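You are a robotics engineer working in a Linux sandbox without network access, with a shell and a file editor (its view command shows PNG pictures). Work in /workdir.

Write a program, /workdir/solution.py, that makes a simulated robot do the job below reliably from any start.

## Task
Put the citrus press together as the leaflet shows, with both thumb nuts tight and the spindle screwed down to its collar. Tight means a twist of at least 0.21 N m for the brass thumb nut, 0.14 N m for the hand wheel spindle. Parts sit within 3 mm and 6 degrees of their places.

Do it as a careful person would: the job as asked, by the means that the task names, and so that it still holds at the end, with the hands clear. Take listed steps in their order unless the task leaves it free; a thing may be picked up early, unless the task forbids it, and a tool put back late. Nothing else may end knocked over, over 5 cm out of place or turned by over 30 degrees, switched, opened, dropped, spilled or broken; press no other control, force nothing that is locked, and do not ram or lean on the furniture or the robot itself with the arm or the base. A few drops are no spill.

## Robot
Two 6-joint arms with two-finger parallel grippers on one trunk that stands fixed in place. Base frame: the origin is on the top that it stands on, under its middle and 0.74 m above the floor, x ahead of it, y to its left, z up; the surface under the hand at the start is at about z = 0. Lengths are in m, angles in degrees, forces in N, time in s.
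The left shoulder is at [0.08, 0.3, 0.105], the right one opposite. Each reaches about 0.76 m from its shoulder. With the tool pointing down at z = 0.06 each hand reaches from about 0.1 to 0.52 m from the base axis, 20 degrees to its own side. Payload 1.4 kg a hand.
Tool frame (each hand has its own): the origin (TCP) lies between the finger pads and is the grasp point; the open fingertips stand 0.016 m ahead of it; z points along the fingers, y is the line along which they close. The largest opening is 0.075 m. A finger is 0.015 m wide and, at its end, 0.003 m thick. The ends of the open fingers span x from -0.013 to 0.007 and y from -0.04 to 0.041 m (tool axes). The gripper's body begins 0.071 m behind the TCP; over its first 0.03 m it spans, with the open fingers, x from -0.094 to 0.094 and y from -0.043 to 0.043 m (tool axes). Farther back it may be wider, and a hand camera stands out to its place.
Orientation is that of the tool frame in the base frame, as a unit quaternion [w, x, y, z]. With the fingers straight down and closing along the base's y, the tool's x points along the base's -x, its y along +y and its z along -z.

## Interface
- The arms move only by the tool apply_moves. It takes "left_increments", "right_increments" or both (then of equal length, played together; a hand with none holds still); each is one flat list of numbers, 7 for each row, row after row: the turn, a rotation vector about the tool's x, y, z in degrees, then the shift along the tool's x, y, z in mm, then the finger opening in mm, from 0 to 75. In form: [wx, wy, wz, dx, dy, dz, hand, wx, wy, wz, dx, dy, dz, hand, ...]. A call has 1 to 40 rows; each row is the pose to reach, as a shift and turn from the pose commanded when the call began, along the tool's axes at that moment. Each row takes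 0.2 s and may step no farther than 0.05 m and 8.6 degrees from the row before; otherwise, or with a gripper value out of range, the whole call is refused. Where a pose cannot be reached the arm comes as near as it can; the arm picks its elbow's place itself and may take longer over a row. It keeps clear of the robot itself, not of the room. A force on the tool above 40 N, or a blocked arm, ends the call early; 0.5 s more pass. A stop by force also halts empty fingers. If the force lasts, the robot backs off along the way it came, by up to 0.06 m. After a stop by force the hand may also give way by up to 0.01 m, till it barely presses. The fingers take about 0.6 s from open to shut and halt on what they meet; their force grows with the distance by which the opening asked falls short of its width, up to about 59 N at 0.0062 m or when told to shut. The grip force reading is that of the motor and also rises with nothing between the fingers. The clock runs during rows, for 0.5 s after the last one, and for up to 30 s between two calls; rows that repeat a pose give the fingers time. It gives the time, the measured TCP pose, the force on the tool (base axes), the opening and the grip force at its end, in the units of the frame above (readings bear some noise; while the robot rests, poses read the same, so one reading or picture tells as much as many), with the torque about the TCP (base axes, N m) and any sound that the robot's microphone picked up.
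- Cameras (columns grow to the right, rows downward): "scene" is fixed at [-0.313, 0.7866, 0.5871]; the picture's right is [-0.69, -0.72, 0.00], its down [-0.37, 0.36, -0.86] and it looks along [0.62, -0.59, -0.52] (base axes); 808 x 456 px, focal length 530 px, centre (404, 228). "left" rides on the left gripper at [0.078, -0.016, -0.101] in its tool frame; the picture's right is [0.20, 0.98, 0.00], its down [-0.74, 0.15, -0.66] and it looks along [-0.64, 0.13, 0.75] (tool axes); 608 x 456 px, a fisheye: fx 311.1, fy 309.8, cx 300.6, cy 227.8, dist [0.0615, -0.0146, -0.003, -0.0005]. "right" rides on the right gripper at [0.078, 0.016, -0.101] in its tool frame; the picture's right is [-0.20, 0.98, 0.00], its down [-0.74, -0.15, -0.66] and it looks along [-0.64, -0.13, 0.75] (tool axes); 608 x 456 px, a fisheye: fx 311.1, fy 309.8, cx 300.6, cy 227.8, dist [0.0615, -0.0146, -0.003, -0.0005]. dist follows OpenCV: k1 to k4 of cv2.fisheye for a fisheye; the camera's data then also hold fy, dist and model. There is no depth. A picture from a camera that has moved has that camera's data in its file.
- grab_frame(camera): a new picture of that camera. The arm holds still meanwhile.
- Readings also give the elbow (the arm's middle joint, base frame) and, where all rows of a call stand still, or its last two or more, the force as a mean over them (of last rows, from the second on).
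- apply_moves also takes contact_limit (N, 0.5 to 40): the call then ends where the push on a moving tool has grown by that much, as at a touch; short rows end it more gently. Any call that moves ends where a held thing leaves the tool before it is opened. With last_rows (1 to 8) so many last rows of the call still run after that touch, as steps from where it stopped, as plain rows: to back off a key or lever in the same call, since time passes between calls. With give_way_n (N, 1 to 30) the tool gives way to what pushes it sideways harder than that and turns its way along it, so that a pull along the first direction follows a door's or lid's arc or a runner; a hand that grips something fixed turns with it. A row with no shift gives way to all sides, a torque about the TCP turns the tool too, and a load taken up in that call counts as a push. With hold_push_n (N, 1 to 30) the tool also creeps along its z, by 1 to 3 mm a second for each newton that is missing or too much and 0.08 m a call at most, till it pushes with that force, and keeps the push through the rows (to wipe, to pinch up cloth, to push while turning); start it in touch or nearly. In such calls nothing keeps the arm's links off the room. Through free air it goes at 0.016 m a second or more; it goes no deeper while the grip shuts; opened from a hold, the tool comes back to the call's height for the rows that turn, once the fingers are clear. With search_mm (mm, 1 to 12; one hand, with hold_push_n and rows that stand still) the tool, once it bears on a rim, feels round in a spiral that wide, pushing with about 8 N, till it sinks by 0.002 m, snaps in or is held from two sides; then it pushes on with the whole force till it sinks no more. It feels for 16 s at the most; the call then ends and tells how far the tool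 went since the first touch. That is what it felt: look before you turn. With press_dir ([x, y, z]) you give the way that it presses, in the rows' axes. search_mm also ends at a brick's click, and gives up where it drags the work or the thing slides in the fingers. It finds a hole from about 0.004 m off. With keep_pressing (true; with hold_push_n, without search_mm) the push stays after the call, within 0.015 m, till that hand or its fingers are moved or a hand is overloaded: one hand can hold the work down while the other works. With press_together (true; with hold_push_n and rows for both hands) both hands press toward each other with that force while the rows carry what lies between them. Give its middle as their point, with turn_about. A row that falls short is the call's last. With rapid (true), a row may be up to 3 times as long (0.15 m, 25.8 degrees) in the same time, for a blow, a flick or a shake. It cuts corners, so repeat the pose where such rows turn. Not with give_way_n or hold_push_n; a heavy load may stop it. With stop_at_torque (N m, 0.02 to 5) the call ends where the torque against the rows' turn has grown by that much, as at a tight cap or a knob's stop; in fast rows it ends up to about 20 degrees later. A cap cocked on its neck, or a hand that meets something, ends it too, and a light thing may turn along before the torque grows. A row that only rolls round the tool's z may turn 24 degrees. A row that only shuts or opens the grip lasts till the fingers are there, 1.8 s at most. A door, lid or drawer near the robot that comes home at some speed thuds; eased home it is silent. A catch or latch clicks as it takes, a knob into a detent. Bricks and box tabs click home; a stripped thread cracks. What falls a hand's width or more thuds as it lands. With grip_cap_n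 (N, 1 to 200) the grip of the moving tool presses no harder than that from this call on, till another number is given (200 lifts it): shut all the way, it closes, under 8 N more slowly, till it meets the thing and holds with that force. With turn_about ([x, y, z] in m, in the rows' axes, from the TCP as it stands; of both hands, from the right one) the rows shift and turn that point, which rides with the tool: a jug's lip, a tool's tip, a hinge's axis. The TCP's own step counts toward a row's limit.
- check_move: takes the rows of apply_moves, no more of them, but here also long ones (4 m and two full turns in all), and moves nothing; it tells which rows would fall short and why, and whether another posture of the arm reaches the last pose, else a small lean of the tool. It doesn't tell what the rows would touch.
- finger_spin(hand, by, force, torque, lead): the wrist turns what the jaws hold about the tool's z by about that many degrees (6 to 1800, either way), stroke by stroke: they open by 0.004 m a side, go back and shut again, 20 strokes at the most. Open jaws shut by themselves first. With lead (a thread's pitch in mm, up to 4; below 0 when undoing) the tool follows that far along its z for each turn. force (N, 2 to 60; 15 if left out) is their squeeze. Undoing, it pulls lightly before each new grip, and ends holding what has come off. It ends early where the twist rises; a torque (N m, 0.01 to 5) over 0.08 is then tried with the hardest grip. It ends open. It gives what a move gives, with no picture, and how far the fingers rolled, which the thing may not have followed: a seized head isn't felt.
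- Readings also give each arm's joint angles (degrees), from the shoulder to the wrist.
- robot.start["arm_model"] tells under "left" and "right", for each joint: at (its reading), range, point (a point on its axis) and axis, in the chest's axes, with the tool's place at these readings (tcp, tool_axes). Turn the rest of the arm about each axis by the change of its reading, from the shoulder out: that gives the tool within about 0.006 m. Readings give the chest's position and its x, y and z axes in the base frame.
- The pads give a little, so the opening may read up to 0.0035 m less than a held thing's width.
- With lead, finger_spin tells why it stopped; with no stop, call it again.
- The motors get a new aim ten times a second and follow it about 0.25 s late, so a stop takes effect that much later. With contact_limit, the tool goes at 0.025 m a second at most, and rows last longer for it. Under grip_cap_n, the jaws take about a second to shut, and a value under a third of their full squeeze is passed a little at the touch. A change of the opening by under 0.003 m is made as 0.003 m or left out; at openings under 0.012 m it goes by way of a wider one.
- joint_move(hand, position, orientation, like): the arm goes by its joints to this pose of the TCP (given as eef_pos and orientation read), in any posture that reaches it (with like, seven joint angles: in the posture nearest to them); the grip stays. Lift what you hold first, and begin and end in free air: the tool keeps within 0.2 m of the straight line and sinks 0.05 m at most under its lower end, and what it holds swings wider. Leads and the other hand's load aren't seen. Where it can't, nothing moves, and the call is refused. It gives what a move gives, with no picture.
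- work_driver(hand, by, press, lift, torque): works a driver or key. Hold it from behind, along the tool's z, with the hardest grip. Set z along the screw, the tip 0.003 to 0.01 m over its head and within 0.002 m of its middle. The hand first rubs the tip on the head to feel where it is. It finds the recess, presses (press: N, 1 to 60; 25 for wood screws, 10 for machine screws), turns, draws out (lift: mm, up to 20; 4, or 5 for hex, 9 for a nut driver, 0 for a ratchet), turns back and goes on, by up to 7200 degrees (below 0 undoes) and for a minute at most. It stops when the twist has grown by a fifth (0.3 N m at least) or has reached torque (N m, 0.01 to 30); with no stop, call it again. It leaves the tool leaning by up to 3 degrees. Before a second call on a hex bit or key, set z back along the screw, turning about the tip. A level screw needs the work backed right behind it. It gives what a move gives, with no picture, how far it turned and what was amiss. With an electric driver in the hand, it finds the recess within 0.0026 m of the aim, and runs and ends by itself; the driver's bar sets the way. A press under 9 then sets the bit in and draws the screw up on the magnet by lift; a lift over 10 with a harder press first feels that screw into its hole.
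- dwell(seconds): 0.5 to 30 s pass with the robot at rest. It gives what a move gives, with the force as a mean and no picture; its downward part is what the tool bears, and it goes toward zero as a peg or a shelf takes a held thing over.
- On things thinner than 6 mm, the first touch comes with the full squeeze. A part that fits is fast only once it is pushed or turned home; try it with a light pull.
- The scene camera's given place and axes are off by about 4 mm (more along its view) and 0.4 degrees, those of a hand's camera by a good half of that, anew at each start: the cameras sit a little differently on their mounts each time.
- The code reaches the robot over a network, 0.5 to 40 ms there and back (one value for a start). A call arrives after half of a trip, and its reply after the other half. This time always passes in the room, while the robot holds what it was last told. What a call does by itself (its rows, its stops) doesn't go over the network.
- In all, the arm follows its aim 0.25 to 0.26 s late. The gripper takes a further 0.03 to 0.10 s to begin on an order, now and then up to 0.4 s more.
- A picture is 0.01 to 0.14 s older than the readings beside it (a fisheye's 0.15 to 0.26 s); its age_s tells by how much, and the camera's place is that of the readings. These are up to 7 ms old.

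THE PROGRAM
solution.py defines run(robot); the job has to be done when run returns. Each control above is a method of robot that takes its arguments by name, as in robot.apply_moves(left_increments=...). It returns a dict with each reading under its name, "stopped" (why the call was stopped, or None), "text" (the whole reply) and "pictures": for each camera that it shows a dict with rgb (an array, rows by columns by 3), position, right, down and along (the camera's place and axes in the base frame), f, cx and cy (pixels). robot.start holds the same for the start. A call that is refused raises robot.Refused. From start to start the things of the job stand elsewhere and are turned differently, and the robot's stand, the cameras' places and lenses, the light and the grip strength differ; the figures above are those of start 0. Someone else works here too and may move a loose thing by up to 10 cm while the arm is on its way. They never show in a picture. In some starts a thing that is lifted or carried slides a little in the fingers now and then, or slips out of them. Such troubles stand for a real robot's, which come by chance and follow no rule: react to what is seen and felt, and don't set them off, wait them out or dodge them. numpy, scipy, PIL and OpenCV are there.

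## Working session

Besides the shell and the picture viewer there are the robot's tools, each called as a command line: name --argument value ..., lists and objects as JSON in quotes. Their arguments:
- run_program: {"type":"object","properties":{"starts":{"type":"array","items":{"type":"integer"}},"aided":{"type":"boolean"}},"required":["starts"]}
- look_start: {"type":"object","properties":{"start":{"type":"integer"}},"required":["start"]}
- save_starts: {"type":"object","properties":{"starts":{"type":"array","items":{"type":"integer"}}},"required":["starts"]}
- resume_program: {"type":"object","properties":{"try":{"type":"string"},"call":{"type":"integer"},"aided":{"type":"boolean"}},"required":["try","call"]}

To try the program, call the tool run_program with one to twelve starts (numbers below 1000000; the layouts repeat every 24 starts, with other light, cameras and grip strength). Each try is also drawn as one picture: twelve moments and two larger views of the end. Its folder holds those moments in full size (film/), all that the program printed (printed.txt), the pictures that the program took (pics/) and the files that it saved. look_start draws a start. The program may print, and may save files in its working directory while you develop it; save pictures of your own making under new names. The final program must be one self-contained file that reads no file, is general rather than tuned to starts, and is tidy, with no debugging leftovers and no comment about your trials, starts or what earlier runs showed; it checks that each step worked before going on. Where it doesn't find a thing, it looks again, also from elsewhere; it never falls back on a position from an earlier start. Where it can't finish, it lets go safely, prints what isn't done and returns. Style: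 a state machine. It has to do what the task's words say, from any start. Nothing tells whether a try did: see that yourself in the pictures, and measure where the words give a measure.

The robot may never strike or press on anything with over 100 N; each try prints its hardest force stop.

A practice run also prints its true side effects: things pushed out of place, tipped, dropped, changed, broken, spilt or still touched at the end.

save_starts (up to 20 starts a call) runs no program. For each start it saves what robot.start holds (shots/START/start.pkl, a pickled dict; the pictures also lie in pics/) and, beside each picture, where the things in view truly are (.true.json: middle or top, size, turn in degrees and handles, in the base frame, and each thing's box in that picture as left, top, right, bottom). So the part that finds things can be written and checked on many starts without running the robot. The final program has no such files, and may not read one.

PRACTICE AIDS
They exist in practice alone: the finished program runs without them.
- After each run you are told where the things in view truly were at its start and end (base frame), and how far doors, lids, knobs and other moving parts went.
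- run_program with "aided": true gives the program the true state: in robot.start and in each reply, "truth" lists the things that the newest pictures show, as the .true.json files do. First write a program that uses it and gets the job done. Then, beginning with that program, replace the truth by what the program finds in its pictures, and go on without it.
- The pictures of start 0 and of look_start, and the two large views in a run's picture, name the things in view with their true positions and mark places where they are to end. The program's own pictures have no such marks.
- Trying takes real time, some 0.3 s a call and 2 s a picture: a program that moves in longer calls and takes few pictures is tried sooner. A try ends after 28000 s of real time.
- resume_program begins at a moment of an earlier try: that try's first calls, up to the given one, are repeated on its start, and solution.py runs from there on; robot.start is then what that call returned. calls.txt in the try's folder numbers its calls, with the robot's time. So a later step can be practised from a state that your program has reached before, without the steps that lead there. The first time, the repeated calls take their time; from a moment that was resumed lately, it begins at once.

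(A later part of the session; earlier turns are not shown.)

```bash
cd /workdir; wc -l src/*.py dev/*.py; cat build.sh
```

```text
    30 src/00_head.py
   221 src/10_geometry.py
   110 src/20_parts.py
   199 src/30_arm.py
   231 src/40_vision.py
   311 src/50_scene.py
   263 src/60_planner.py
   139 src/70_rig.py
    71 src/80_lookout.py
   340 src/90_job.py
    77 dev/ba.py
    16 dev/camfit.py
    21 dev/det.py
    23 dev/dims.py
    43 dev/em2.py
    11 dev/em3.py
    18 dev/em4.py
    14 dev/em5.py
    30 dev/errmodel.py
    26 dev/fake.py
    19 dev/feas.py
    72 dev/fit0.py
   121 dev/hooks.py
    32 dev/kin.py
    40 dev/lay.py
    97 dev/lib0.py
    62 dev/off.py
    56 dev/plan0.py
    28 dev/prof.py
    22 dev/show.py
    27 dev/survey_opt.py
    12 dev/t1.py
    39 dev/t2.py
    44 dev/t3.py
    24 dev/t4.py
    28 dev/t5.py
    19 dev/t6.py
    47 dev/t7.py
    42 dev/t8.py
   101 dev/vis0.py
  3126 total
#!/bin/bash
# ./build.sh            -> final solution.py
# ./build.sh dev [test] -> solution.py with logging hooks (and a test file)
cd /workdir
cat src/*.py > solution.py
if [ "$1" = dev ]; then cat dev/hooks.py $2 >> solution.py; fi
python3 -m py_compile solution.py && wc -l solution.py
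```

```bash
cd /workdir; cat src/00_head.py src/10_geometry.py src/20_parts.py
```

```text
"""Put the citrus press together with two arms.

The program is a state machine (class Job, at the end). It rests on three layers:

* Scene: a Kalman filter over the arms' calibration and the pose of every part. It is fed by
  fitting the parts' outlines to the edges in the hand cameras' pictures.
* Planner: grasps, viewpoints and routes that keep clear of everything in the scene.
* Rig: motion with allowance for the joints' friction, and pictures.

Lengths are in mm and angles in degrees. Poses are 4 x 4 matrices. A twist is a rotation vector
followed by a shift.
"""
from dataclasses import dataclass, field
from functools import lru_cache

import cv2
import numpy as np
from scipy.ndimage import distance_transform_edt
from scipy.sparse.csgraph import dijkstra
from scipy.spatial import ConvexHull
from scipy.spatial.transform import Rotation

cv2.setNumThreads(1)
RANDOM = np.random.default_rng(0)


class Setback(Exception):
    """A step did not work; the state machine decides how to go on."""


# ---------------------------------------------------------------------------------------------
# Poses and solids
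# ---------------------------------------------------------------------------------------------
X, Y, Z = 0, 1, 2


def turn(axis, degrees):
    """Rotation about a coordinate axis; an array of angles gives an array of poses."""
    angle = np.radians(degrees)
    i, j = (axis + 1) % 3, (axis + 2) % 3
    pose = np.zeros(np.shape(angle) + (4, 4))
    pose[..., axis, axis] = pose[..., 3, 3] = 1
    pose[..., i, i] = pose[..., j, j] = np.cos(angle)
    pose[..., j, i] = np.sin(angle)
    pose[..., i, j] = -pose[..., j, i]
    return pose


def shift(x=0.0, y=0.0, z=0.0):
    """Translation; arrays of coordinates give an array of poses."""
    offset = np.stack(np.broadcast_arrays(x, y, z), -1)
    pose = turn(Z, np.zeros(offset.shape[:-1]))
    pose[..., :3, 3] = offset
    return pose


def pose_of(rotation, position):
    pose = shift(*np.moveaxis(np.asarray(position, float), -1, 0))
    pose[..., :3, :3] = rotation
    return pose


def inverse(pose):
    back = np.swapaxes(pose[..., :3, :3], -1, -2)
    return pose_of(back, -(back @ pose[..., :3, 3:])[..., 0])


def carry(pose, points):
    """The points (n x 3), moved by a pose or by each of an array of poses."""
    return np.asarray(points, float) @ np.swapaxes(pose[..., :3, :3], -1, -2) + pose[..., None, :3, 3]


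def twisted(twist):
    twist = np.asarray(twist, float)
    return pose_of(Rotation.from_rotvec(twist[..., :3], degrees=True).as_matrix(), twist[..., 3:])


def twist_of(pose):
    spin = Rotation.from_matrix(pose[..., :3, :3]).as_rotvec(degrees=True)
    return np.concatenate([spin, pose[..., :3, 3]], -1)


def adjoint(pose):
    """The matrix that takes a twist in the pose's own axes to the outer frame."""
    rotation = pose[:3, :3]
    lever = np.radians(np.cross(pose[:3, 3], rotation.T).T)
    return np.block([[rotation, np.zeros((3, 3))], [lever, rotation]])


def length(vectors):
    return np.sqrt(np.einsum('...i,...i', vectors, vectors))


def unit(vectors):
    return vectors / np.maximum(length(vectors), 1e-9)[..., None]


def heading(vector):
    return np.degrees(np.arctan2(vector[..., 1], vector[..., 0]))


def angle_between(a, b):
    return np.degrees(np.arccos(np.clip((unit(a) * unit(b)).sum(-1), -1, 1)))


def along(start, end, spacing):
    """Points spread over a straight edge, with its direction at each."""
    count = max(1, int(round(length(end - start) / spacing)))
    points = start + ((np.arange(count) + 0.5) / count)[:, None] * (end - start)
    return points, np.tile(unit(end - start), (count, 1))


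SKIN = 0.8  # a surface this near before a point does not hide it


class Lathe:
    """A solid of revolution, from its closed (radius, height) profile, running anticlockwise.

    The corners listed in `smooth` are rounded and show no edge.
    """

    def __init__(self, profile, x=0.0, smooth=()):
        self.profile = np.array(profile, float)
        self.at = np.array([x, 0.0, 0.0])
        self.smooth = smooth
        self.low = self.profile[:, 1].min()
        self.radius, self.high = self.profile.max(0)
        inside = np.zeros((int(2 * (self.high - self.low)) + 201, int(2 * self.radius) + 101), np.uint8)
        cv2.fillPoly(inside, [np.round(2 * (self.profile + [0, 50 - self.low])).astype(np.int32)], 1)
        self.gaps = (distance_transform_edt(1 - inside) - distance_transform_edt(inside)) / 2

    def corners(self):
        return self.at + [(x, y, z) for x in (-self.radius, self.radius)
                          for y in (-self.radius, self.radius) for z in (self.low, self.high)]

    def gap(self, points):
        """Distance of the points from the solid (true up to 50 mm, below zero inside)."""
        row = np.clip(2 * (points[:, 2] - self.low) + 100.5, 0, self.gaps.shape[0] - 1)
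        column = np.minimum(2 * np.hypot(points[:, 0] - self.at[0], points[:, 1]) + 0.5, self.gaps.shape[1] - 1)
        return self.gaps[row.astype(int), column.astype(int)]

    def outline(self, eye, spacing):
        """Points and directions along the rims, and along the flanks as seen from the eye."""
        pieces, eye = [], eye - self.at
        for index, (radius, height) in enumerate(self.profile):
            if radius > 0 and index not in self.smooth:
                count = 4 * max(2, int(round(np.pi * radius / spacing / 2)))
                angle = (np.arange(count) + 0.5) * 2 * np.pi / count
                cos, sin = np.cos(angle), np.sin(angle)
                pieces.append((np.c_[radius * cos, radius * sin, np.full(count, height)], np.c_[-sin, cos, 0 * sin]))
        for (r0, z0), (r1, z1) in zip(self.profile, self.profile[1:]):
            if z1 - z0 < 1.5 or r0 + r1 == 0:
                continue
            grazing = (r0 + (r1 - r0) * (eye[2] - z0) / (z1 - z0)) / max(np.hypot(eye[0], eye[1]), 1e-6)
            if abs(grazing) < 1:
                for angle in np.arctan2(eye[1], eye[0]) + np.arccos(grazing) * np.array([1, -1]):
                    cos, sin = np.cos(angle), np.sin(angle)
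                    pieces.append(along(np.array([r0 * cos, r0 * sin, z0]), np.array([r1 * cos, r1 * sin, z1]), spacing))
        points, directions = map(np.vstack, zip(*pieces))
        return points + self.at, directions

    def hides(self, eye, points):
        """Whether the solid lies between the eye and each point."""
        ray, eye = points - eye, eye - self.at
        reach = length(ray)[:, None]
        dx, dy, dz = (ray / reach).T[:, :, None]
        (r0, z0), (r1, z1) = self.profile.T, np.roll(self.profile, -1, 0).T
        flat = z0 == z1
        slope = (r1 - r0) / np.where(flat, 1, z1 - z0)
        radius = r0 + slope * (eye[2] - z0)
        a = dx * dx + dy * dy - (slope * dz) ** 2
        b = eye[0] * dx + eye[1] * dy - radius * slope * dz
        root = b * b - a * (eye[0] ** 2 + eye[1] ** 2 - radius ** 2)
        with np.errstate(divide='ignore', invalid='ignore'):
            run = (z0 - eye[2]) / dz
            hit = flat & (run > 0) & (run < reach - SKIN)
            across = np.hypot(eye[0] + run * dx, eye[1] + run * dy)
            hit &= (across - r0) * (across - r1) < 0
            for sign in (1, -1):
                run = (sign * np.sqrt(root) - b) / a
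                height = eye[2] + run * dz
                hit |= ~flat & (run > 0) & (run < reach - SKIN) & ((height - z0) * (height - z1) < 0)
        return hit.any(1)


class Block:
    """A convex solid with flat faces, from its corners."""

    def __init__(self, corners):
        self.points = np.array(corners, float)
        self.faces = np.unique(ConvexHull(self.points).equations.round(6), axis=0)
        touching = np.abs(self.points @ self.faces[:, :3].T + self.faces[:, 3]) < 1e-2
        self.edges = np.argwhere(np.triu(touching.astype(int) @ touching.T >= 2, 1))

    def corners(self):
        return self.points

    def gap(self, points):
        return (points @ self.faces[:, :3].T + self.faces[:, 3]).max(1)

    def outline(self, eye, spacing):
        return tuple(map(np.vstack, zip(*[along(*self.points[edge], spacing) for edge in self.edges])))

    def hides(self, eye, points):
        ray = points - eye
        reach = length(ray)
        closing = (ray / reach[:, None]) @ self.faces[:, :3].T
        run = -(self.faces[:, :3] @ eye + self.faces[:, 3]) / np.where(closing == 0, 1e-12, closing)
        enter = np.where(closing < 0, run, 0).max(1)
        return enter < np.minimum(np.where(closing < 0, np.inf, run).min(1), reach) - SKIN


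def box(x, y, z):
    return Block([(i, j, k) for i in x for j in y for k in z])


def tube(outer, inner, low, high, x=0.0):
    return Lathe([(inner, low), (outer, low), (outer, high), (inner, high)], x)


class Shape:
    """A rigid thing made of solids."""

    def __init__(self, *solids):
        self.solids = solids
        corners = np.vstack([solid.corners() for solid in solids])
        self.low, self.high = corners.min(0), corners.max(0)
        self.middle = (self.low + self.high) / 2
        self.size = length(self.high - self.low) / 2

    def gap(self, points):
        return np.min([solid.gap(points) for solid in self.solids], 0)

    def hides(self, eye, points):
        ray = unit(points - eye)
        passing = np.flatnonzero(length(np.cross(ray, self.middle - eye)) < self.size)
        hidden = np.zeros(len(points), bool)
        if len(passing):
            hidden[passing] = np.any([solid.hides(eye, points[passing]) for solid in self.solids], 0)
        return hidden

    def edges(self, eye, spacing):
        return tuple(map(np.vstack, zip(*[solid.outline(eye, spacing) for solid in self.solids])))

    def outline(self, eye, spacing):
        """The edge points that the thing itself does not hide, with their directions."""
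        points, directions = self.edges(eye, spacing)
        shown = ~self.hides(eye, points)
        return points[shown], directions[shown]


# ---------------------------------------------------------------------------------------------
# The parts. Each has its origin in the middle of its underside, with z up as it is fitted.
# ---------------------------------------------------------------------------------------------
POST = 72.0  # the posts stand this far to either side of the base's middle
POST_THREAD, POST_TOP = 226.0, 241.0


def pointing(azimuth, tilt):
    """Tool orientation with the fingers tilted from straight down toward an azimuth."""
    return turn(Z, azimuth) @ turn(Y, 180 - np.asarray(tilt, float))


@dataclass(eq=False)
class Hold:
    """A way to hold a part: the tool's pose in the part's axes, and the width between the fingers."""
    tool: np.ndarray
    width: float
    drawback: float


def pinches(width, floors, tilts, places=(shift(),), drawback=0.0):
    """Holds that lean toward the x axis of each place, with the fingertips down to each floor."""
    return [Hold(place @ shift(z=floor + 7 * np.cos(np.radians(tilt)) + 8 * np.sin(np.radians(abs(tilt))))
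                 @ pointing(0, tilt) @ shift(1, 0, -9), width, drawback + abs(tilt) / 30)
            for place in places for floor in floors for tilt in tilts]


@dataclass(eq=False)
class Kind:
    name: str
    shape: Shape
    period: float = 0  # it looks the same after this turn about z; 0 if it is round
    colour: str = 'steel'
    patch: tuple = (0, 0, 0)  # a point of the part near which that colour shows from above
    holds: list = ()
    rests: list = field(default_factory=lambda: [shift()])  # how it may lie on the table

    def turns(self):
        """The turns about z that make no difference."""
        return turn(Z, np.arange(0, 360, self.period or 7.5))


def post(x):
    return Lathe([(0, 16), (8.9, 16), (8.9, 112), (4.95, 112), (4.95, POST_THREAD), (3.5, POST_THREAD),
                  (3.5, POST_TOP), (0, POST_TOP)], x)


STEEP, LEANING = range(-20, 41, 10), (0, 10, 20, 26, 32, 38, 44, 52, 60, 68)
BASE = Kind('base', Shape(box((-95, 95), (-60, 60), (0, 16)), tube(32.4, 28.9, 16, 20.4), post(POST), post(-POST)),
            180, 'green', (0, 0, 16))
CUP = Kind('cup', Shape(Lathe([(0, 0), (25.6, 0), (29, 50), (26.8, 50), (23.6, 2), (0, 2)])),
           holds=pinches(56, [30], STEEP))
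SIEVE = Kind('sieve', Shape(Lathe([(0, 0), (18.8, 0), (26.5, 14), (29.5, 14), (29.5, 26), (26.3, 26), (16.4, 2.6),
                                   (0, 2.6)])), 0, 'yellow', (0, 0, 20), pinches(59, [16], STEEP))
CRADLE = Kind('cradle', Shape(tube(39.8, 32, 0, 12), tube(12.7, 5.4, 0, 12, POST), tube(12.7, 5.4, 0, 12, -POST),
                              box((38, 61), (-7.9, 7.9), (1, 11.4)), box((-61, -38), (-7.9, 7.9), (1, 11.4))), 180,
              holds=pinches(8, [2.5], LEANING, [turn(Z, around) @ shift(35.6) @ turn(Z, side)
                                                for around in range(45, 136, 15) for side in (90, -90)]))
FUNNEL = Kind('funnel', Shape(Lathe([(9.8, 0), (13.8, 0), (13.8, 6), (30.5, 22), (30.5, 28), (36, 28), (36, 44),
                                     (33, 44), (33, 31), (27.2, 31), (27.2, 24), (9.8, 7)])),
              holds=pinches(3.5, [33.5], STEEP, shift(y=[34.1, -34.1])))
CONE = Kind('cone', Shape(Lathe([(0, 0), (31.5, 0), (31.5, 3), (22.6, 3), (22.6, 24), (17.5, 33.8), (8.1, 39.4),
                                 (0, 41)], smooth=(4, 5, 6))), 0, 'orange', (0, 0, 20), pinches(45, [13.5], STEEP))
DOME = Kind('dome', Shape(Lathe([(0, 0), (30.5, 0), (30.5, 25.5), (24.4, 37.4), (22, 39.8), (9.8, 45.3), (9.8, 58),
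                                 (0, 58)], smooth=(2, 3, 4))), holds=pinches(19.6, [47], STEEP))
SLEEVE = Kind('sleeve', Shape(tube(9.1, 5.2, 0, 90)), 0, 'black', (0, 0, 50), pinches(18.2, [36, 58], range(30, 66, 5)))
YOKE = Kind('yoke', Shape(tube(17, 5.9, 0, 14), tube(12.6, 5.3, 0, 14, POST), tube(12.6, 5.3, 0, 14, -POST),
                          box((14, 62), (-8, 8), (1, 13.5)), box((-62, -14), (-8, 8), (1, 13.5))),
            180, 'green', (0, 0, 12),
            pinches(34, [2.5], LEANING, turn(Z, [-29, -15, 0, 15, 29]), 1)
            + pinches(16, [2.5], LEANING, shift([-36, 36]), 1.5)
            + pinches(25, [2.5], LEANING, [shift(x) @ turn(Z, skew) for x in (-POST, POST) for skew in (-20, 0, 20)], 9))
NUT = Kind('nut', Shape(Lathe([(3.7, 0), (8.6, 0), (8.6, 5.7), (14, 5.7), (14, 15.3), (3.7, 15.3)])),
           0, 'brass', (0, 0, 12), pinches(28, [3.5], LEANING))
SPINDLE = Kind('spindle', Shape(Lathe([(0, 0), (3, 0), (5, 8), (5, 33), (11.5, 33), (11.5, 38), (4.2, 38), (4.2, 61),
                                       (24, 61), (24, 77.5), (0, 77.5)], smooth=(2,))),
               0, 'black', (0, 0, 69), pinches(48, [59], range(30, 111, 10)), [shift(z=3) @ turn(Y, 72)])
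BOARD = Kind('peg board', Shape(box((-85, 85), (-28, 28), (0, 9.6)), box((35, 75), (-20, 20), (9.6, 50))),
             360, 'beech', (55, 0, 48))
PEGS = shift([-62, -10], 0, 9.6)  # where the sleeves stand on the board
PERCHES = {YOKE: shift(55, 0, 50), NUT: shift(64, 9, 50)}  # where these can rest on the board's block
LEAFLET = Kind('leaflet', Shape(  # a wedge, with the green plan that is printed on its front
    Block([(x, y, z) for x in (-210, 210) for y, z in ((-96, 0), (40, 265), (96, 0))]),
    Block([(x, y + depth, z) for x in (66, 176) for y, z in ((-91.4, 9), (-60.1, 70)) for depth in (-0.5, 4)])),
    360, 'green', (84, -85, 22))


@dataclass(eq=False)
class Step:
    """A step of the leaflet: a part and its seat, in the base's axes."""
    kind: Kind
    seat: np.ndarray
    narrows: tuple  # the heights at which it has to find its way in, from the top down
    play: float  # how far to the side it may be there
    twist: float = 0  # N m for a tight thread
    pitch: float = 0


STEPS = [Step(CUP, shift(z=16), (20.4,), 3),
         Step(SIEVE, shift(z=52), (66,), 4),
         Step(CRADLE, shift(z=112), (POST_TOP, POST_THREAD), 1.8),
         Step(FUNNEL, shift(z=96), (124,), 4),
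         Step(CONE, shift(z=127), (140,), 1.5),
         Step(DOME, shift(z=130), (168,), 4),
         *(Step(SLEEVE, shift(x, 0, 124), (POST_TOP, POST_THREAD), 1.6) for x in (POST, -POST)),
         Step(YOKE, shift(z=214), (POST_TOP, POST_THREAD), 1.7),
         *(Step(NUT, shift(x, 0, 228), (POST_TOP,), 1, 0.21, 1.5) for x in (POST, -POST)),
         Step(SPINDLE, shift(z=195), (228,), 2, 0.14, 3)]
```

```bash
cd /workdir; cat src/30_arm.py src/40_vision.py
```

```text
# ---------------------------------------------------------------------------------------------
# The arms: kinematics, calibration and bulk
# ---------------------------------------------------------------------------------------------
UPPER_ARM, FOREARM, FOREARM_RISE, WRIST_LINK = 264.0, 245.0, 60.0, 74.0
WRIST_TO_TOOL = turn(Y, 90) @ shift(44, 0, 166.3)
JOINT_AXES = (Z, Y, Y, Y, Z, X)
STIFFNESS = np.radians([80, 80, 80, 10, 10, 10])  # N m per degree
FRICTION = np.array([0.3, 0.6, 0.45, 0.65, 0.45, 0.35])  # degrees by which a moving joint trails
LINK_MASSES = ((1, 1.4, (0, 0, 132)), (2, 0.9, (147, 0, 91)), (3, 0.45, (74, 0, 50)), (4, 0.4, (0, 0, 0)),
               (5, 0.55, (70, 0, -8)))  # link, kg, centre

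# What is calibrated for each arm, with its expected value and spread: each joint's zero, its sag
# per N m, its backlash, its passing error, and the twists of the arm's foot and of the camera.
ZERO, SAG, BACKLASH, PASSING, FOOT, MOUNT = (slice(i, i + 6) for i in range(0, 36, 6))
CALIBRATION, CALIBRATION_SPREAD = np.array([
    [(0, 0, 0, 0, 0, 0), (0.6, 0.7, 0.7, 2.8, 2.3, 2.8)],
    [(0.08, 0.05, 0.03, 0.24, 0.10, 0.03), (0.04, 0.02, 0.02, 0.08, 0.05, 0.03)],
    [(0.09, 0.06, 0, 0.05, 0.17, 0.07), (0.04, 0.04, 0.01, 0.08, 0.04, 0.04)],
    [(0, 0, 0, 0, 0, 0), (0.08, 0.06, 0.06, 0.12, 0.12, 0.12)],
    [(0, -1, 0, 0, 0, -1.5), (0.3, 0.45, 0.2, 10, 5, 2.5)],
    [(0, 0, 0, 0, 0, 0), (0.25, 0.25, 0.25, 2, 2, 2)]]).transpose(1, 0, 2).reshape(2, -1)

OPEN = 75.0
FINGER_BALLS = np.array([(4.5, 1, 13.5, 2.5), (-5.5, 1, 13.5, 2.5), (1, 1, 4, 5), (-8, 1, 4, 5), (0, 4, -10, 7),
                         (-12, 4, -10, 7), (-23, 4, -12, 6), (-2, 9, -28, 10), (-20, 9, -28, 10), (-37, 8, -30, 9),
                         (-5, 12, -48, 13), (-28, 12, -48, 13), (-52, 12, -50, 13), (-76, 12, -58, 13),
                         (-5, 12, -66, 13)], float)
FINGER_SHAPE = Shape(
    Block([(x, y, 17) for x in (8.5, -9) for y in (-1, 4.5)] + [(x, y, -15) for x in (8.5, -40) for y in (-1, 8.5)]),
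    Block([(x, y, -15) for x in (8.5, -40) for y in (-1, 8.5)]
          + [(x, y, z) for x in (8.5, -80) for y in (-1, 25.5) for z in (-55, -74)]))
PALM_SHAPE = Shape(box((-94, 9), (-48, 48), (-100, -63)))
LINK_BALLS = {3: [(74, 0, 65, 37), (39, 0, 45, 30), (0, 0, 0, 40)],
              2: [(x, 0, 60, 38) for x in (200, 160, 120, 80)] + [(30, 0, 40, 55), (0, 0, 0, 55)],
              1: [(0, 0, z, 42) for z in (200, 150, 100, 50)]}


def link_poses(root, q):
    """Poses of the six links and of the tool, for joint angles q (... x 6)."""
    offsets = (shift(), shift(20), shift(z=UPPER_ARM) @ turn(Y, -90), shift(FOREARM, 0, FOREARM_RISE),
               shift(WRIST_LINK), shift())
    poses = [root]
    for joint, (offset, axis) in enumerate(zip(offsets, JOINT_AXES)):
        poses.append(poses[-1] @ offset @ turn(axis, q[..., joint]))
    return poses[1:] + [poses[-1] @ WRIST_TO_TOOL]


def joint_angles(root, tool):
    """The joint angles that give a tool pose (or each of an array); NaN where out of reach."""
    wrist = inverse(root) @ tool @ inverse(WRIST_TO_TOOL)
    swing = heading(wrist[..., :3, 3])
    wrist = turn(Z, -swing) @ wrist
    pitch = np.arctan2(-wrist[..., 2, 0], wrist[..., 0, 0])
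    out = wrist[..., 0, 3] - 20 - WRIST_LINK * np.cos(pitch)
    up = wrist[..., 2, 3] + WRIST_LINK * np.sin(pitch)
    forearm = np.hypot(FOREARM, FOREARM_RISE)
    bend = (out ** 2 + up ** 2 - UPPER_ARM ** 2 - forearm ** 2) / (2 * UPPER_ARM * forearm)
    bend = np.arccos(np.where(np.abs(bend) <= 1, bend, np.nan))
    shoulder = np.arctan2(out, up) - np.arctan2(forearm * np.sin(bend), UPPER_ARM + forearm * np.cos(bend))
    elbow = bend + np.arctan2(FOREARM_RISE, FOREARM)
    return np.degrees(np.stack([np.radians(swing), shoulder, elbow, pitch - shoulder - elbow + np.pi / 2,
                                np.arcsin(np.clip(wrist[..., 1, 0], -1, 1)),
                                np.arctan2(-wrist[..., 1, 2], wrist[..., 1, 1])], -1))


def joint_twists(links):
    """The twist in the base frame (6 x 6) that one degree of each joint gives."""
    return np.array([adjoint(link)[:, axis] for link, axis in zip(links, JOINT_AXES)]).T


def weight_torques(links):
    """The torque (N m) with which the arm's own weight loads each joint."""
    torques = np.zeros(links[0].shape[:-2] + (6,))
    for link, mass, centre in LINK_MASSES:
        centre = carry(links[link], [centre])[..., 0, :]
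        for joint in range(1, link + 1):
            moment = np.cross(centre - links[joint][..., :3, 3], [0, 0, -0.00981 * mass])
            torques[..., joint] += (moment * links[joint][..., :3, JOINT_AXES[joint]]).sum(-1)
    return torques


def camera_pose(picture):
    axes = np.array([picture['right'], picture['down'], picture['along']]).T
    return pose_of(Rotation.from_matrix(axes).as_matrix(), 1000 * np.asarray(picture['position']))


class Lens:
    """A hand camera's fisheye."""

    def __init__(self, picture):
        self.focal = np.array([picture['f'], picture['fy']])
        self.centre = np.array([picture['cx'], picture['cy']])
        self.distortion = np.r_[picture['dist'][::-1], 1]
        self.size = np.array(picture['rgb'].shape[1::-1])

    def pixels(self, points):
        """Where points, given in the camera's axes, show in the picture."""
        across = np.hypot(points[..., 0], points[..., 1]) + 1e-9
        angle = np.arctan2(across, points[..., 2])
        radius = angle * np.polyval(self.distortion, np.minimum(angle ** 2, 1.8))
        return points[..., :2] * (radius / across)[..., None] * self.focal + self.centre

    def covers(self, pixels):
        return ((pixels > 4) & (pixels < self.size - 5)).all(-1) & (length(pixels - self.centre) < 0.57 * self.size[0])


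class Arm:
    """One arm: its readings, what it was told, and its true pose by the calibration so far.

    Joint angles named q are true ones; `read` and `aim` are as the robot reckons them.
    """

    def __init__(self, name, start, slot):
        self.name, self.side = name, 1 if name == 'left' else -1
        self.slot = slice(slot, slot + len(CALIBRATION))
        self.calibration = CALIBRATION.copy()
        chest = pose_of(np.array(start['chest axes']).T, 1000 * np.array(start['chest position']))
        self.foot = chest @ shift(60, 300 * self.side, -105)
        self.drawn_root = self.foot @ shift(z=105)
        self.limits = np.array([(-135, 135), (-80, 110), (20, 172), (-88, 88), (-84, 84), (-118, 118)], float)
        self.take(start)
        self.aim, self.grip, self.load = self.read.copy(), OPEN, None
        self.leads = np.array([-FRICTION, FRICTION])  # how far ahead to aim a joint that goes down, or up
        self.lens = Lens(start['pictures'][name])
        self.drawn_mount = inverse(self.drawn_tool(self.read)) @ camera_pose(start['pictures'][name])
        camera = self.drawn_mount[:3, 3]
        self.hand_balls = np.array([(x, y, -82, 23) for x in (-14, -44, -74) for y in (-24, 24)]
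                                   + [(-44, 0, z, 33) for z in (-115, -145, -175)]
                                   + [(x, camera[1] * x / 78, -120 + x / 7, 13) for x in (0, 25, 50)]
                                   + [(*(camera + [6, 0, -7]), 21)])

    def take(self, reply):
        """Take over the readings; the joint angles are refined by the finer reading of the TCP."""
        angles = reply[self.name + '_joint angles']
        read = np.array([-self.side * angles[0], angles[1], angles[3], angles[4], self.side * (angles[5] - 90),
                         -self.side * angles[6]])
        links = link_poses(self.drawn_root, read)
        slopes = (adjoint(shift(*-links[-1][:3, 3])) @ joint_twists(links))[3:]
        missing = 1000 * np.array(reply[self.name + '_eef_pos']) - links[-1][:3, 3]
        self.read = read + slopes.T @ np.linalg.solve(slopes @ slopes.T + np.eye(3), missing)
        self.opening = 1000 * reply[self.name + '_opening']
        self.squeeze = reply[self.name + '_gripper_force']

    def drawn_tool(self, read):
        return link_poses(self.drawn_root, read)[-1]

    def error_terms(self, read, lag):
        """What each joint's zero, sag, backlash and passing error add to its reading."""
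        torque = weight_torques(link_poses(self.drawn_root, read)) - STIFFNESS * lag
        return np.stack([np.ones_like(torque), torque, np.tanh(torque / 0.1), np.ones_like(torque)], -2)

    def joint_error(self, read, lag=0.0):
        return (self.error_terms(read, lag) * self.calibration[:FOOT.start].reshape(4, 6)).sum(-2)

    def reading_for(self, q):
        return q - self.joint_error(q - self.calibration[ZERO])

    @property
    def q(self):
        return self.read + self.joint_error(self.read, self.aim - self.read)

    @property
    def root(self):
        return self.foot @ twisted(self.calibration[FOOT]) @ shift(z=105)

    @property
    def mount(self):
        return self.drawn_mount @ twisted(self.calibration[MOUNT])

    def tool(self, q=None):
        return link_poses(self.root, self.q if q is None else q)[-1]

    def solve(self, tool):
        return joint_angles(self.root, tool)

    def leeway(self, q):
        """How many degrees the nearest joint is from its limit."""
        read = q - self.calibration[ZERO]
        room = np.minimum(np.minimum(read, q + 2) - self.limits[:, 0], self.limits[:, 1] - np.maximum(read, q - 2))
        out = 20 + UPPER_ARM * np.sin(np.radians(q[..., 1])) + FOREARM * np.sin(np.radians(q[..., 1] + q[..., 2]))
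        out += WRIST_LINK * np.sin(np.radians(q[..., 1:4].sum(-1))) - FOREARM_RISE * np.cos(np.radians(q[..., 1] + q[..., 2]))
        return np.nan_to_num(np.minimum(room.min(-1), (out - 50) / 4), nan=-90)

    def balls(self, q, opening, load=()):
        """Centres (n x k x 3) and radii of balls that fill a load, the hand and the arm, in this order."""
        links = link_poses(self.root, np.atleast_2d(q))
        finger = FINGER_BALLS + [0, opening / 2, 0, 0]
        sets = [(links[-1], np.vstack([np.reshape(load, (-1, 4)), finger, finger * [1, -1, 1, 1], self.hand_balls]))]
        sets += [(links[link], np.array(balls, float)) for link, balls in LINK_BALLS.items()]
        return (np.concatenate([carry(pose, balls[:, :3]) for pose, balls in sets], 1),
                np.concatenate([balls[:, 3] for _, balls in sets]))


def hand_shapes(tool, opening):
    """The palm and the fingers as (shape, pose) pairs."""
    return [(PALM_SHAPE, tool), (FINGER_SHAPE, tool @ shift(y=opening / 2)),
            (FINGER_SHAPE, tool @ shift(y=-opening / 2) @ np.diag([1.0, -1, 1, 1]))]


# ---------------------------------------------------------------------------------------------
# Pictures
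# ---------------------------------------------------------------------------------------------
# Each colour as a range of brightness, redness and blueness (logarithms, against the table's).
COLOURS = {
    'green': ((-1.4, 0.3), (-1.2, -0.13), (-0.32, 0.08)),
    'yellow': ((-0.5, 0.9), (0.06, 0.32), (-4, -0.55)),
    'brass': ((-1.0, 0.9), (0.1, 0.38), (-4, -0.4)),
    'orange': ((-1.0, 0.9), (0.36, 1.5), (-4, -0.18)),
    'beech': ((-0.6, 1.0), (0.1, 0.34), (-0.45, -0.09)),
    'black': ((-4, -0.5), (-0.1, 0.22), (-0.2, 0.15)),
}


def sample(image, pixels):
    pixels = pixels.astype(np.float32)
    return cv2.remap(image, pixels[..., 0], pixels[..., 1], cv2.INTER_LINEAR)


class View:
    """A hand camera's picture, with the state of both arms; or, without one, a view that is being planned."""

    def __init__(self, arm, other, rgb=None, q=None):
        self.arm, self.lens, self.opening, self.rgb = arm, arm.lens, arm.opening, rgb
        self.read, self.lag = (arm.read, arm.aim - arm.read) if q is None else (arm.reading_for(q), 0.0)
        self.other_hand = hand_shapes(other.tool(), other.opening)
        centres, radii = other.balls(other.q, other.opening)
        own_centres, _ = arm.balls(arm.q if q is None else q, arm.opening)
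        bulk, links = slice(2 * len(FINGER_BALLS), None), slice(-sum(map(len, LINK_BALLS.values())), None)
        self.arm_balls = np.vstack([centres[0, bulk], own_centres[0, links]]), np.r_[radii[bulk], radii[links]]

    def camera(self):
        return self.arm.tool(self.read + self.arm.joint_error(self.read, self.lag)) @ self.arm.mount

    def screened(self, points):
        """Whether the robot itself is in the way of points given in the base frame."""
        camera = self.camera()
        eye, hidden = camera[:3, 3], behind_balls(camera[:3, 3], points, *self.arm_balls)
        for shape, pose in hand_shapes(camera @ inverse(self.arm.mount), self.opening) + self.other_hand:
            hidden |= shape.hides(carry(inverse(pose), [eye])[0], carry(inverse(pose), points))
        return hidden

    @lru_cache(5)
    def slopes(self):
        """The colour gradients along the columns and the rows, and the square of their noise."""
        image = cv2.GaussianBlur(np.sqrt(self.rgb.astype(np.float32) * 255), (0, 0), 0.8)
        across, down = cv2.Sobel(image, -1, 1, 0) / 8, cv2.Sobel(image, -1, 0, 1) / 8
        return across, down, 3 * np.median((across[::4, ::4] ** 2 + down[::4, ::4] ** 2).sum(-1)) + 2

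    @lru_cache(12)
    def grain(self, blur):
        """For each pixel the cosine and sine of twice the edge normal's angle, scaled by its clarity."""
        if blur:
            return cv2.GaussianBlur(self.grain(0), (0, 0), blur)
        across, down, noise = self.slopes()
        uu, vv, uv = (np.einsum('ijk,ijk->ij', a, b) for a, b in ((across, across), (down, down), (across, down)))
        return np.dstack([uu - vv, 2 * uv]) / (uu + vv + 3 * np.float32(noise))[..., None]

    def colours(self, table):
        """For each pixel a bit for each of the COLOURS that it has, given some pixels of the table."""
        red, green, blue = cv2.split(np.log(cv2.GaussianBlur(self.rgb.astype(np.float32), (0, 0), 1) + 4))
        tones = np.dstack([green, red - green, blue - green])
        tones -= np.median(tones[table[:, 1].astype(int), table[:, 0].astype(int)], 0)
        return sum(cv2.inRange(tones, *np.array(ranges).T) & 1 << bit for bit, ranges in enumerate(COLOURS.values()))


def behind_balls(eye, points, centres, radii):
    ray, centres = points - eye, centres - eye
    nearest = np.clip(unit(ray) @ centres.T, 0, length(ray)[:, None])
    return (length(centres) ** 2 - 2 * nearest * (unit(ray) @ centres.T) + nearest ** 2 < radii ** 2).any(1)


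def sight_worth(lens, camera, points):
    """How much a camera, or each of an array, can tell of points on the table: the nearer and steeper the more."""
    ray = camera[..., None, :3, 3] - points
    steepness = unit(ray)[..., Z]
    shown = lens.covers(lens.pixels(carry(inverse(camera), points))) & (steepness > 0.55)
    return shown * (steepness * 300 / np.maximum(length(ray), 300)) ** 2


class Outline:
    """Edge points of a thing in a picture, and how they move with a twist of the thing."""

    def __init__(self, view, relative, points, directions):
        self.view = view
        self.pixels = view.lens.pixels(carry(relative, points))
        moves = np.stack([view.lens.pixels(carry(relative, points + 0.01 * axis)) - self.pixels for axis in np.eye(3)], -1) * 100
        self.slopes = np.concatenate([np.radians(np.cross(points[:, None], moves)), moves], -1)
        tangents = unit(np.einsum('nij,nj->ni', moves, directions))
        self.normals = np.c_[-tangents[:, 1], tangents[:, 0]]
        self.normal_slopes = np.einsum('ni,nij->nj', self.normals, self.slopes)

    def doubt(self, covariance):
        """By how many pixels the points may be off, given the covariance of the twist."""
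        return np.sqrt(np.einsum('nij,jk,nik->n', self.slopes, covariance, self.slopes).mean())

    def search(self, covariance):
        """The likely twist that best lays the outline on the picture's edges, by an annealed random search."""
        some = RANDOM.permutation(len(self.pixels))[:150]
        root = np.linalg.cholesky(covariance + 1e-9 * np.eye(6))
        moves, (nx, ny) = self.slopes[some] @ root, self.normals[some].T
        doubled = np.c_[nx * nx - ny * ny, 2 * nx * ny]
        doubt, scale, best = self.doubt(covariance), 1.3, np.zeros((1, 6))
        count = int(np.clip(100 * doubt, 300, 2000))
        while doubt * scale > 0.7:
            trials = np.vstack([best, best[RANDOM.integers(len(best), size=count)] + scale * RANDOM.normal(size=(count, 6))])
            blur = 3 if doubt * scale > 8 else 1.5 if doubt * scale > 3 else 0.5
            grain = sample(self.view.grain(blur), self.pixels[some] + np.moveaxis(moves @ trials.T, 2, 0))
            score = (grain * doubled).sum(2).mean(1) - 0.002 * (trials ** 2).sum(1)
            best = trials[np.argsort(-score)[:count // 40]]
            scale *= 0.55
        return root @ best[0]

    def find_edges(self, reach):
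        """Look along each normal for edges that run the right way: their offsets and their clarity."""
        across, down, noise = self.view.slopes()
        offsets = np.arange(-reach, reach + 0.1, 0.5)
        pixels = self.pixels[:, None] + offsets[:, None] * self.normals[:, None]
        across, down = sample(across, pixels), sample(down, pixels)
        nx, ny = self.normals.T[:, :, None, None]
        normal, askew = length(across * nx + down * ny), length(down * nx - across * ny)[:, 1:-1]
        before, here, after = normal[:, :-2], normal[:, 1:-1], normal[:, 2:]
        peak = (here > before) & (here >= after)
        self.offsets = offsets[1:-1] + peak * 0.25 * (before - after) / np.minimum(before - 2 * here + after, -1e-6)
        self.clarity = peak * here ** 2 / (here ** 2 + 3 * askew ** 2 + 2 * noise)

    def match(self, twist, spread):
        """Match the points softly to the edges near them: the information on the twist and its pull."""
        likelihood = self.clarity * np.exp(-0.5 * ((self.offsets - (self.normal_slopes @ twist)[:, None]) / spread) ** 2)
        total = likelihood.sum(1)
        weight = total / (total + 0.15) * np.minimum(self.clarity.max(1) + 0.1, 1) / max(spread, 0.7) ** 2
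        offset = (likelihood * self.offsets).sum(1) / (total + 1e-12)
        self.agreement = likelihood.max(1)
        return self.normal_slopes.T * weight @ self.normal_slopes, self.normal_slopes.T @ (weight * offset)


class Overhead:
    """The evidence of several views, laid on a grid over the table at a number of heights."""

    CELL, COARSE, LEVEL, LEVELS = 3.0, 4, 6.0, 11

    def __init__(self, scene, views, low=(-220, -760), high=(900, 780)):
        self.low = np.array(low, float)
        columns, rows = np.ceil((np.array(high) - low) / self.CELL / self.COARSE).astype(int)
        self.size = (columns * self.COARSE, rows * self.COARSE)
        xy = np.stack(np.meshgrid(np.arange(columns), np.arange(rows)), -1)
        xy = self.low + self.CELL * (xy * self.COARSE + (self.COARSE - 1) / 2)
        self.views, self.layers = [], []
        self.grain = np.zeros((self.LEVELS, *self.size[::-1]), np.complex64)
        self.weight = np.full(self.size[::-1], 1e-3, np.float32)
        for view in views:
            camera = view.camera()
            points = np.stack([np.dstack([xy, np.full((rows, columns), z * self.LEVEL)]) for z in range(self.LEVELS)])
            pixels = view.lens.pixels(carry(inverse(camera), points)).astype(np.float32)
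            worth = sight_worth(view.lens, camera, points[2])
            shown = view.lens.covers(pixels[0]) & view.lens.covers(pixels[-1]) & (worth > 0)
            shown[shown] = ~scene.hidden(view, points[2][shown], scene.tall_things()) & ~view.screened(points[-2][shown])
            if not shown.any():
                continue
            weight = self.fine(shown * worth)
            place = pixels[2, ..., 0] + 1j * pixels[2, ..., 1]
            spin = np.exp(2j * np.angle(np.gradient(place, axis=1) + 1j * np.gradient(place, axis=0)))
            spin = weight * (self.fine(spin.real) + 1j * self.fine(spin.imag))
            for level in range(self.LEVELS):
                self.grain[level] += spin * sample(view.grain(1.5), self.fine(pixels[level])).view(np.complex64)[..., 0].conj()
            self.weight += weight
            self.views.append(view)
            self.layers.append((view.colours(pixels[0][shown]), pixels, weight.astype(np.float16)))
        self.grain /= self.weight + 0.05

    def fine(self, coarse):
        return cv2.resize(coarse.astype(np.float32), self.size)

    def colour(self, name, height):
        level = int(np.clip(round(height / self.LEVEL), 0, self.LEVELS - 1))
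        bit = list(COLOURS).index(name)
        share = sum(weight * sample(np.float32(colours >> bit & 1), self.fine(pixels[level]))
                    for colours, pixels, weight in self.layers)
        return share / (self.weight + 0.05)

    def straightest(self, frame):
        """Turn a frame by up to 16 degrees, so that its x axis runs along the long edges before and behind it."""
        rows, columns = np.nonzero(np.abs(self.grain[0]) > 0.05)
        xy, grain = self.low + self.CELL * np.c_[columns, rows] - frame[:2, 3], self.grain[0, rows, columns]
        frames, scores = frame @ turn(Z, np.arange(-16, 16.1, 0.5)), []
        for trial in frames:
            along_it = -(grain * np.exp(-2j * np.radians(heading(trial[:3, X])))).real
            lines, edges = np.histogram(xy @ trial[:2, Y], np.arange(-900, 300, 4), weights=along_it)
            lines = np.convolve(lines, [1, 2, 1], 'same')
            scores.append(lines[edges[1:] < -300].max() + lines[edges[1:] > 100].max())
        return frames[np.argmax(scores)]

    def candidates(self, kind, rest, free, count=4):
        """Poses at which the kind may lie in that way, with their scores, the best first."""
        patch = carry(rest, [kind.patch])[0]
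        rest = shift(-patch[0], -patch[1]) @ rest
        points, directions = kind.shape.outline(carry(inverse(rest), [(0, 0, 1000)])[0], max(3, kind.shape.size / 12))
        points, directions = carry(rest, points), directions @ rest[:3, :3].T
        keep = np.flatnonzero((points[:, 2] < self.LEVELS * self.LEVEL - 3) & (np.abs(directions[:, 2]) < 0.9))
        keep = RANDOM.permutation(keep)[:140]
        levels = np.round(points[keep, 2] / self.LEVEL).astype(int).clip(0)
        places, normals = points[keep, :2] @ [1, 1j], -np.exp(-2j * np.radians(heading(directions[keep])))
        if kind.colour == 'steel':
            share = cv2.blur(np.abs(self.grain[3]), (25, 25)) * 8
        else:
            share = cv2.blur(self.colour(kind.colour, patch[2]), (7, 7))
        rows, columns = np.nonzero(share > 0.2)
        xy = self.low + self.CELL * np.c_[columns, rows]
        keep = free(xy)
        rows, columns, xy = rows[keep], columns[keep], xy[keep]
        period = kind.period if rest[2, 2] ** 2 > 0.99 else 360
        yaws = np.arange(0, max(period, 1), np.clip(350 / kind.shape.size, 2, 8))
        scores = np.zeros((len(yaws), len(xy)), np.float32)
        margin = int(np.abs(places).max() / self.CELL) + 2
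        grain = np.pad(self.grain, ((0, 0), (margin, margin), (margin, margin)))
        cells = (rows + margin) * grain.shape[2] + columns + margin
        for score, spin in zip(scores, np.exp(1j * np.radians(yaws))):
            moved = np.round(places * spin / self.CELL)
            for offset, normal in zip((levels * grain.shape[1] + moved.imag) * grain.shape[2] + moved.real, normals / spin ** 2):
                score += (grain.take(cells + int(offset)) * np.complex64(normal)).real
        best = scores.max(0) / len(places)
        if kind.colour != 'steel':
            best *= np.minimum(share[rows, columns] / 0.5, 1)
        found = []
        while len(found) < count and len(xy) and best.max() > 0.05:
            cell = best.argmax()
            found.append((best[cell], shift(*xy[cell]) @ turn(Z, yaws[scores[:, cell].argmax()]) @ rest))
            best[length(xy - xy[cell]) < max(15, kind.shape.size / 4)] = 0
        return found
```

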